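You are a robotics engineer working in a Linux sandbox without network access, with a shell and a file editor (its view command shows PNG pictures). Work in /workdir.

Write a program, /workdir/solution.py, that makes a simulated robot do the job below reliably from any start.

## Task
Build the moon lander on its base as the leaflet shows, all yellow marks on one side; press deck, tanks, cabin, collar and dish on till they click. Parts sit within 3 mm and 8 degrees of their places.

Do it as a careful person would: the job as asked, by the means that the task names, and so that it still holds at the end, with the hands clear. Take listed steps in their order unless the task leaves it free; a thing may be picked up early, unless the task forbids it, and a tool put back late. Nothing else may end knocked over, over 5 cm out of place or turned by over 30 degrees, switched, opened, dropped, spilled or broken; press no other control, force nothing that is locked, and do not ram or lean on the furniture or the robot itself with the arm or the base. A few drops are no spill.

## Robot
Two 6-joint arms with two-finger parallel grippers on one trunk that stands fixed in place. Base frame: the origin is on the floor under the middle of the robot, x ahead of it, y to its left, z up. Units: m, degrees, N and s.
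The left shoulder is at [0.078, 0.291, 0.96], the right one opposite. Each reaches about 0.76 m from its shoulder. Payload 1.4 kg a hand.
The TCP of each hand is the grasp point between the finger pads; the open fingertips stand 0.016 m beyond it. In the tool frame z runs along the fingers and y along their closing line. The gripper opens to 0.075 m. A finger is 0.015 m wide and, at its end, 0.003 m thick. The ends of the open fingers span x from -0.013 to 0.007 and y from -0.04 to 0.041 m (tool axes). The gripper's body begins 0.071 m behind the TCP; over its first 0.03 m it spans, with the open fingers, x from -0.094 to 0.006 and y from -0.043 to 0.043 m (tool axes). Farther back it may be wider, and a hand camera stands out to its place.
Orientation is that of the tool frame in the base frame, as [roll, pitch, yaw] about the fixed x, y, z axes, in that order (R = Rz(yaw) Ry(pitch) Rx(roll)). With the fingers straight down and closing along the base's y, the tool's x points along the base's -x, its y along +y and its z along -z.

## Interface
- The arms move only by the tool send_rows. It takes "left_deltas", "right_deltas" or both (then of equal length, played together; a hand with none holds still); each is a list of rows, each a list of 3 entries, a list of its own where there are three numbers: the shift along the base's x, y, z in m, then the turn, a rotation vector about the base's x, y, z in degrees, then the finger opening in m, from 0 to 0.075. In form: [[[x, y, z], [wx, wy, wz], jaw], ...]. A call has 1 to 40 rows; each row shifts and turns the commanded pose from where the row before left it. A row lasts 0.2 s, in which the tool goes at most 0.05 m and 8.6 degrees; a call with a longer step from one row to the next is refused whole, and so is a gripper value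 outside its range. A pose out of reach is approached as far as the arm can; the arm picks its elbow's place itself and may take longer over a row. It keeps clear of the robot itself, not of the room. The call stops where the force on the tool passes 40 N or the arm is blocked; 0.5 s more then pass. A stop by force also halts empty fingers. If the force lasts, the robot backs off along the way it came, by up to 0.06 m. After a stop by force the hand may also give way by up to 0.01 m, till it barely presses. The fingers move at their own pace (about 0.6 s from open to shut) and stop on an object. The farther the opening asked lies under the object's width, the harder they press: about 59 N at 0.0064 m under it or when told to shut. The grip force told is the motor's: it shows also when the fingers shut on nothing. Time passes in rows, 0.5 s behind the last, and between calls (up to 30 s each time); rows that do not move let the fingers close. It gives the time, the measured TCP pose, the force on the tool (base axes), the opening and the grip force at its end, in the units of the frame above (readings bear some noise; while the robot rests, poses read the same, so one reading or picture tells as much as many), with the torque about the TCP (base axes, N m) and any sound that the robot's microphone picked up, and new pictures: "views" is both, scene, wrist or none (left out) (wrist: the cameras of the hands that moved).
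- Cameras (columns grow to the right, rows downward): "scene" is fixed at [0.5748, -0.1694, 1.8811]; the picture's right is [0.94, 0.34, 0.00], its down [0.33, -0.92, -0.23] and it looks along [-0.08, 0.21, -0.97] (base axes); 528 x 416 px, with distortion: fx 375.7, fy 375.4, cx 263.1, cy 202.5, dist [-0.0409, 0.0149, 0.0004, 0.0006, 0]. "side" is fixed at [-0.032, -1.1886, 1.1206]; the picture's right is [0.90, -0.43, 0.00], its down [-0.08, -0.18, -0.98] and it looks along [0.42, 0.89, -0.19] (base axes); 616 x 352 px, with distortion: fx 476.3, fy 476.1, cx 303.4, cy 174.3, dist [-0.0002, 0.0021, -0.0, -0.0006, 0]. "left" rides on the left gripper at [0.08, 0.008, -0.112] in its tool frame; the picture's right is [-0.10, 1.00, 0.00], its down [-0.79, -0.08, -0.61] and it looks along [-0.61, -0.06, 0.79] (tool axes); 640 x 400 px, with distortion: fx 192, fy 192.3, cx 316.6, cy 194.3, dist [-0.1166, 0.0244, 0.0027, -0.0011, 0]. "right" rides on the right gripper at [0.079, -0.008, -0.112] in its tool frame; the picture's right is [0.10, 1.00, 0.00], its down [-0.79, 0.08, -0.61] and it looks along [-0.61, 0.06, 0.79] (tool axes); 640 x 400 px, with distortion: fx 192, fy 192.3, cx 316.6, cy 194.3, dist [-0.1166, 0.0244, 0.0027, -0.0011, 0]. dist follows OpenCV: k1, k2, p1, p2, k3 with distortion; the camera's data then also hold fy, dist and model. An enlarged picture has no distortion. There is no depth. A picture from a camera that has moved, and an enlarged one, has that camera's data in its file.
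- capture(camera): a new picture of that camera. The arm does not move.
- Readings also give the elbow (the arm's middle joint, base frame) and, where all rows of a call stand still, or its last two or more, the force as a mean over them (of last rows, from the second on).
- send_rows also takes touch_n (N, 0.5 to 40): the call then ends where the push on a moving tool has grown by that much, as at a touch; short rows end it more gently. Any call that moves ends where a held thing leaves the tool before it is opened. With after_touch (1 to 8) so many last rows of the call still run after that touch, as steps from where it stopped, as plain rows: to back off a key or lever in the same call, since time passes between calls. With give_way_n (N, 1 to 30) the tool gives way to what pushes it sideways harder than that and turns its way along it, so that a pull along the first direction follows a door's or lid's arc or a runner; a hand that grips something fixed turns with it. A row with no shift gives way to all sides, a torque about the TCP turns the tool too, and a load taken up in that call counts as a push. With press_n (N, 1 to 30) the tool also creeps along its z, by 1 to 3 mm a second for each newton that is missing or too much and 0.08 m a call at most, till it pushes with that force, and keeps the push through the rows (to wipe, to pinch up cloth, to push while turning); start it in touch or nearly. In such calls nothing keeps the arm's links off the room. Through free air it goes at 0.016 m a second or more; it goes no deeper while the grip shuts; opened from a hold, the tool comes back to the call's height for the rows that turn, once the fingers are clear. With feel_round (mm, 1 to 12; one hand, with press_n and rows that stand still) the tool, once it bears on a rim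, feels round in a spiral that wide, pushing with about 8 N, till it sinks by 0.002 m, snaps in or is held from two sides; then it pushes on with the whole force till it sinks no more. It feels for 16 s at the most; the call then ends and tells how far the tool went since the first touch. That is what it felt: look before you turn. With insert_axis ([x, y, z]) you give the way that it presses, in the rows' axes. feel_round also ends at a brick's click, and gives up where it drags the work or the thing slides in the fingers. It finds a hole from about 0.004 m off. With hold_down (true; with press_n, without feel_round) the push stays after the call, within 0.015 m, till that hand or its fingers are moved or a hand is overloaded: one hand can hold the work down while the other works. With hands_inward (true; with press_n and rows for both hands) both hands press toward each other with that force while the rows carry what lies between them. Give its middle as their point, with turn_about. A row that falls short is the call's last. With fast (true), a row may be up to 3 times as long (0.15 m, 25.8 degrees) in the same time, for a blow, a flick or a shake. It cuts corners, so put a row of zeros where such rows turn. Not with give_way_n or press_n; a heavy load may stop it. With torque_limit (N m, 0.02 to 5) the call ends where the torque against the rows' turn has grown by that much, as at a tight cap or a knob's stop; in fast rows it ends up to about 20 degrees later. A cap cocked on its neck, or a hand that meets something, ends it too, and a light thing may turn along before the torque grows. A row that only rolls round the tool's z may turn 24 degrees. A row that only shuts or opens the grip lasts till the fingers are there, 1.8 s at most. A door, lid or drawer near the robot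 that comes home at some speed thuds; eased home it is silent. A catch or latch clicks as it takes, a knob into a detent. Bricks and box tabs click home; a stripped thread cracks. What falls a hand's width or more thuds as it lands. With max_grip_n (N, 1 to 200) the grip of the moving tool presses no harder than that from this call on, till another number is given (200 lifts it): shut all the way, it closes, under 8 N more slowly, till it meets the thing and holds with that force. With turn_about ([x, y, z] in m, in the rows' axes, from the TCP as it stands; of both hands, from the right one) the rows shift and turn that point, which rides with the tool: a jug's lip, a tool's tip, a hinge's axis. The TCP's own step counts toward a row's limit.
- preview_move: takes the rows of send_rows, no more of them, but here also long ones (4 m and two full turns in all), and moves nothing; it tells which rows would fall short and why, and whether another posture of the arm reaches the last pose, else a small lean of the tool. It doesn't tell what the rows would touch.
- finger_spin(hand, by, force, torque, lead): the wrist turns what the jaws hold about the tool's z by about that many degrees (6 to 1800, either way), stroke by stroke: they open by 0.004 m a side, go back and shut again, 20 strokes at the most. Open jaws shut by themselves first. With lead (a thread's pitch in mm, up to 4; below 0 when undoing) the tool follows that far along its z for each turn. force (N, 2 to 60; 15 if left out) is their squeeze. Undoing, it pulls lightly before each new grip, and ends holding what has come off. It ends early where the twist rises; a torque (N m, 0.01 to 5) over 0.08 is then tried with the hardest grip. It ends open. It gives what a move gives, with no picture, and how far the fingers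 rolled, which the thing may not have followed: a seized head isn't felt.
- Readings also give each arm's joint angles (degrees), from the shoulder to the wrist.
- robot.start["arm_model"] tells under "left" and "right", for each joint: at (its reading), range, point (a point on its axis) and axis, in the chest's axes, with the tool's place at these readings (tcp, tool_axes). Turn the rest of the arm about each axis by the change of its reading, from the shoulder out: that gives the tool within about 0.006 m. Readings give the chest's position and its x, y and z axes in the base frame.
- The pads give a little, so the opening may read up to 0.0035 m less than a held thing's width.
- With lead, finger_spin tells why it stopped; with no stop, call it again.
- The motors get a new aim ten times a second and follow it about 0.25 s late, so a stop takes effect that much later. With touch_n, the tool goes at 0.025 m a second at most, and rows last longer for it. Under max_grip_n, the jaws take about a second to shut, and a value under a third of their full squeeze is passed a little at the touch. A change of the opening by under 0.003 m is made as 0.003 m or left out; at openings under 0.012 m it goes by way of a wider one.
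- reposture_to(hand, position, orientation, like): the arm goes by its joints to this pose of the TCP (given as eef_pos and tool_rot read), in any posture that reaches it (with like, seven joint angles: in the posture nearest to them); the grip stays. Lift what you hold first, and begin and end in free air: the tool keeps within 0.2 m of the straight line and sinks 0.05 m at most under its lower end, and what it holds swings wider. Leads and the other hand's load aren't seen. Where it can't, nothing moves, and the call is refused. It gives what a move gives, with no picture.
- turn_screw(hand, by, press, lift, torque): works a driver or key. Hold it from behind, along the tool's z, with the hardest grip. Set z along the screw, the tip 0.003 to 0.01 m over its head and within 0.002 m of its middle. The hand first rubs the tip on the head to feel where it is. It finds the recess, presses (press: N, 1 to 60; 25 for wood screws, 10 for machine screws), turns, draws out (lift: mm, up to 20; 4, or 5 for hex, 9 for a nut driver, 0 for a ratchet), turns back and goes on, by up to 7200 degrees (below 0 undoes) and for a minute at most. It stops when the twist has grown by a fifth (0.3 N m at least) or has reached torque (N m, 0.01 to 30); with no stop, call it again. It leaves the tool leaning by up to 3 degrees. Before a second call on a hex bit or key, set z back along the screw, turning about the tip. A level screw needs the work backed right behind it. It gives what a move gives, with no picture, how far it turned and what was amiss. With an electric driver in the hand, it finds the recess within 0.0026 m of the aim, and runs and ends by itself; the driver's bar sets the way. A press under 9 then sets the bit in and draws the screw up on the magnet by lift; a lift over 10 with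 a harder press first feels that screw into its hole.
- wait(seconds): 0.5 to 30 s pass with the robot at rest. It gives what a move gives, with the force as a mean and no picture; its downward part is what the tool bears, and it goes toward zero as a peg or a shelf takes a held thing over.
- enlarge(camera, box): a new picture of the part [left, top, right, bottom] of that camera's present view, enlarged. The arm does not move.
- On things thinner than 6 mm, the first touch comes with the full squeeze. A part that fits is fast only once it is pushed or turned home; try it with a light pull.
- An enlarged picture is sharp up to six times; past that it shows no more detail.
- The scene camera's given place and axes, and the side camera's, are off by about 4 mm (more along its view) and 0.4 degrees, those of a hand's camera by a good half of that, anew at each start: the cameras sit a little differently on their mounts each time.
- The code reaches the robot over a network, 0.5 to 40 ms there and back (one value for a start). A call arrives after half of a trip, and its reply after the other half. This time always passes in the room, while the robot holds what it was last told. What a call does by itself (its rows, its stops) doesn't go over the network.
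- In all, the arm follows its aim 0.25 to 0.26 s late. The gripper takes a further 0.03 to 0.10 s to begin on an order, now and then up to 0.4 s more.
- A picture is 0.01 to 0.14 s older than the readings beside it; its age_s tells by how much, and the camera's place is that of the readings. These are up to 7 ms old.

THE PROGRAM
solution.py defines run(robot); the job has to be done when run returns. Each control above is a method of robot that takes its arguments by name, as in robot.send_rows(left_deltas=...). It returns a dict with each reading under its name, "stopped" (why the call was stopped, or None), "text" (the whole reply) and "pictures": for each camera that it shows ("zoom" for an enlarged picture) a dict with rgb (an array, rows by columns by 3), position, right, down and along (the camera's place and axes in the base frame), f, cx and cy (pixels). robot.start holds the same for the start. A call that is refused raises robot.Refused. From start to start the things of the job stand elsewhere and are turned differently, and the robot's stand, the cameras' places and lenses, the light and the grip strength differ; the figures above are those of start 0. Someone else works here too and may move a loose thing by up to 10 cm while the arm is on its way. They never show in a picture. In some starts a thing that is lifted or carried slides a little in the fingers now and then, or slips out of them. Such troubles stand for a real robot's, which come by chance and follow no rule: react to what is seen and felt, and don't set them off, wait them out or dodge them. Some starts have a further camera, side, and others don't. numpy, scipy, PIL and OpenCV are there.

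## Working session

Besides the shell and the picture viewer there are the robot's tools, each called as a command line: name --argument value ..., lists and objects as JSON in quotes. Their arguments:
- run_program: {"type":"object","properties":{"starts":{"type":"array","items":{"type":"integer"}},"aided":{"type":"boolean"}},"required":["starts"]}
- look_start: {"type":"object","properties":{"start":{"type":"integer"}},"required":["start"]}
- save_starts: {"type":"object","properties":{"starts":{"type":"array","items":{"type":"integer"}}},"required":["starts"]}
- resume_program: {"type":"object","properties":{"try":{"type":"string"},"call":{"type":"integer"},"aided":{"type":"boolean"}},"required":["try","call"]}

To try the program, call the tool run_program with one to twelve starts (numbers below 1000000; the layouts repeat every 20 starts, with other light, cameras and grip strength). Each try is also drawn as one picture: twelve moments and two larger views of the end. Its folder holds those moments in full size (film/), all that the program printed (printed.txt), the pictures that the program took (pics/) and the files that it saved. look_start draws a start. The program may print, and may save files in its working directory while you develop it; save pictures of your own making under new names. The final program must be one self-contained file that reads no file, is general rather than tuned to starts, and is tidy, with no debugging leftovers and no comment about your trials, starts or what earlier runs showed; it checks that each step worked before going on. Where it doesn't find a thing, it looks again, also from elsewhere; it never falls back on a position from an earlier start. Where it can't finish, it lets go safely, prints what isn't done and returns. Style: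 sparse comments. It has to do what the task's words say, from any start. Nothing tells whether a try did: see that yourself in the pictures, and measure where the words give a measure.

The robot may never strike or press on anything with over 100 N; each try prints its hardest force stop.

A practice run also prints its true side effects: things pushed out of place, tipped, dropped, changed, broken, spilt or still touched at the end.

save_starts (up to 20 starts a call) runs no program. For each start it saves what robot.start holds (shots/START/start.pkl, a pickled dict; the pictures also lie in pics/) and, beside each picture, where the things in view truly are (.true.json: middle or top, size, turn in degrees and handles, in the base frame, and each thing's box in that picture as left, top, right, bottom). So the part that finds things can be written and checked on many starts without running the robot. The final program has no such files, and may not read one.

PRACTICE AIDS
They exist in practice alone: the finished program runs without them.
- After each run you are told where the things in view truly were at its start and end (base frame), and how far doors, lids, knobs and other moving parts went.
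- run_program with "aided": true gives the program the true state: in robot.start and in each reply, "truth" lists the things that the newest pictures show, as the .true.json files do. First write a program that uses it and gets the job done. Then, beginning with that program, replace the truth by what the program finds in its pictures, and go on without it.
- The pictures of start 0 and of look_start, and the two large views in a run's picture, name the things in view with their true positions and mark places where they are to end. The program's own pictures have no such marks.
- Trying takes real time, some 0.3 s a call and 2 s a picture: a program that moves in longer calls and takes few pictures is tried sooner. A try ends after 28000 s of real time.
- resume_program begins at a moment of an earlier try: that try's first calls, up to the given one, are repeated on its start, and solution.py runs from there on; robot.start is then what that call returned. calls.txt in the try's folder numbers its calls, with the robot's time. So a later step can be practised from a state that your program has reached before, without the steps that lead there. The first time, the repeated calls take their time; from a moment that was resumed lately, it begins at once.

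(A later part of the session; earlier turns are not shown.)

View /workdir/v/c.png

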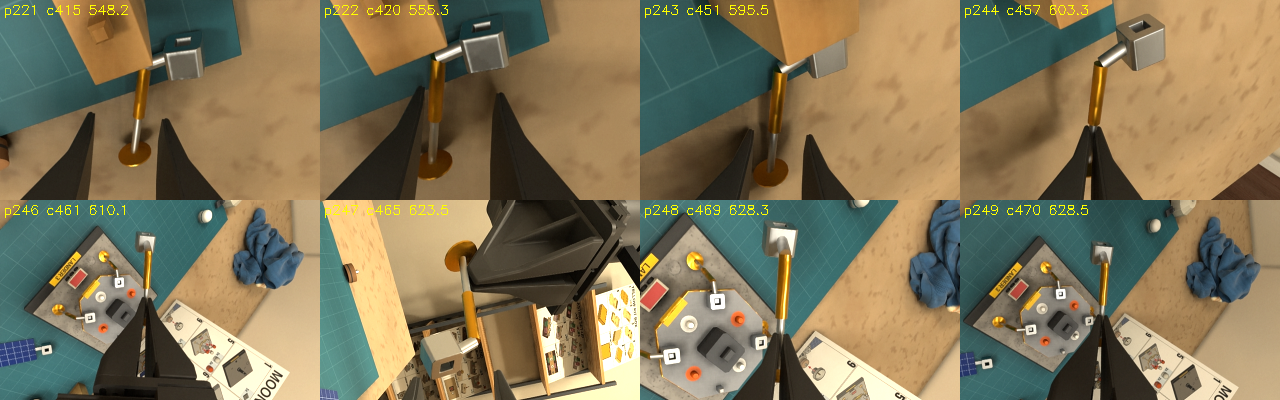

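View /workdir/v/a.png

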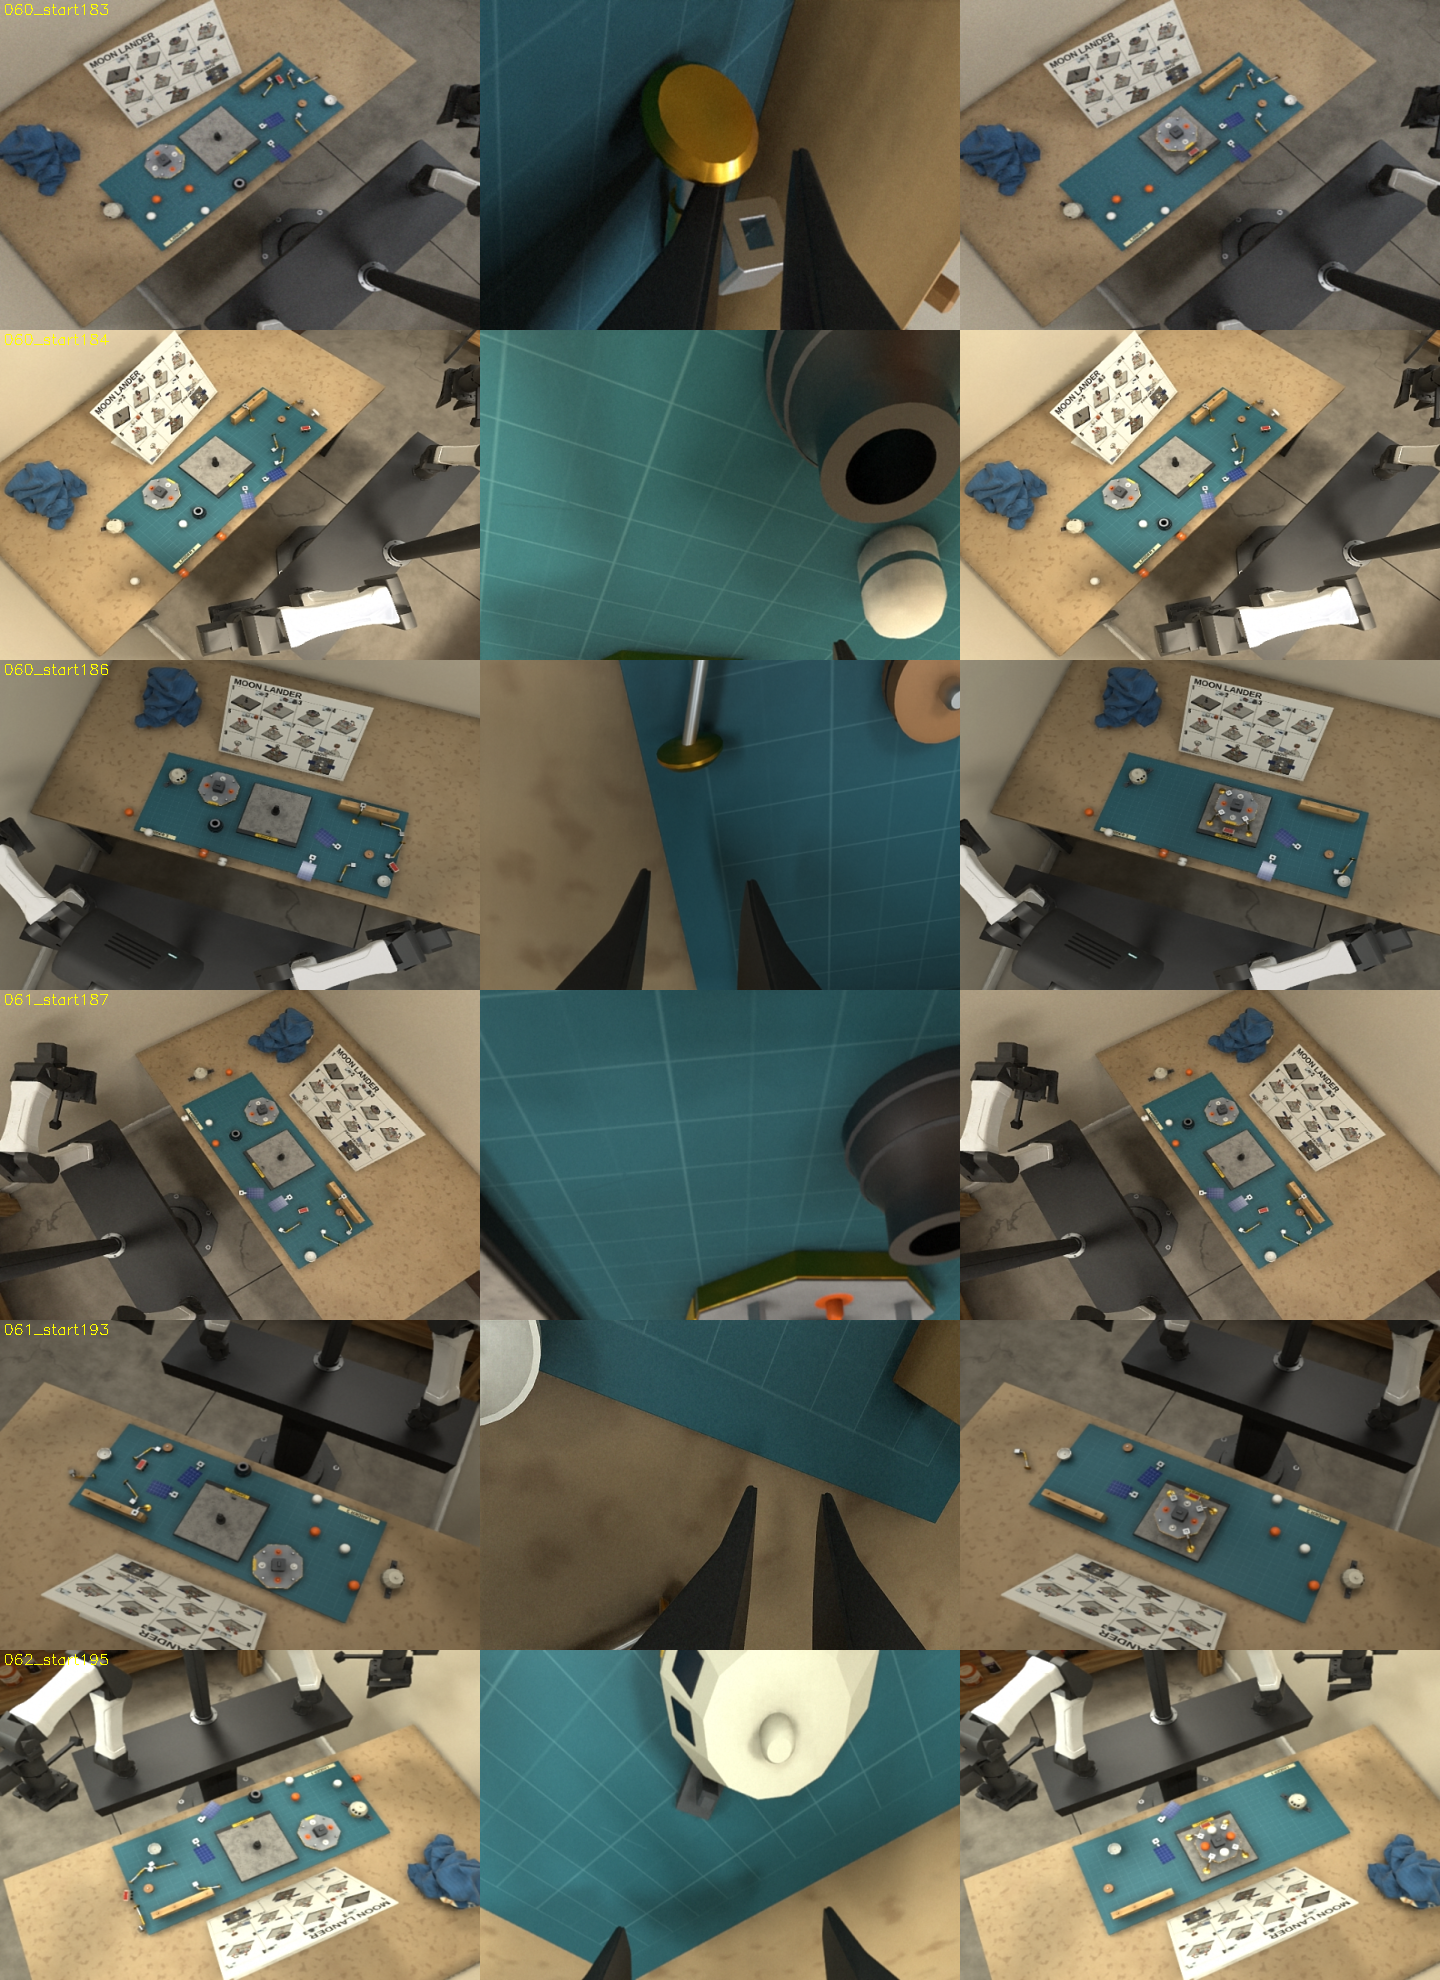

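```bash
cd /workdir && md5sum solution.py runs/06[0-2]*/solution.py | awk '{print $1}' | sort | uniq -c; python lint.py solution.py; grep -n "^import\|^from" solution.py; grep -n "#" solution.py | grep -v "# -----"; grep -n -i "open(\|pickle\|truth\|workdir\|debug\|trial\|earlier run\|environ" solution.py; grep -n "print(" solution.py
```

```text
     21 c25f0b0772fa718186c8c050560ace9b
unused globals ['run']
unused method Steps pick
unused method Steps set_down
unused method Steps hand_over
unused method Steps fit
long []
lines 2674
2:import contextlib
3:import copy
4:import functools
5:import itertools
6:import re
7:from dataclasses import dataclass, field, replace
9:import cv2
10:import numpy as np
11:from scipy.optimize import least_squares
12:from scipy.spatial.transform import Rotation
228:# A part's origin is the mouth of its socket, z points up and its yellow mark faces -x.
1011:        # Joint zeros, sag, shift of the shoulder and turn of the tool.
1694:# Ranges of brightness, red less green and blue less green, in logarithms, once the light is allowed for.
2598:                print("Trying again:", hitch)
2668:        print("Giving up:", hitch)
2674:    print("Not fitted: " + ", ".join(left) if left else "The lander is built.")
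```

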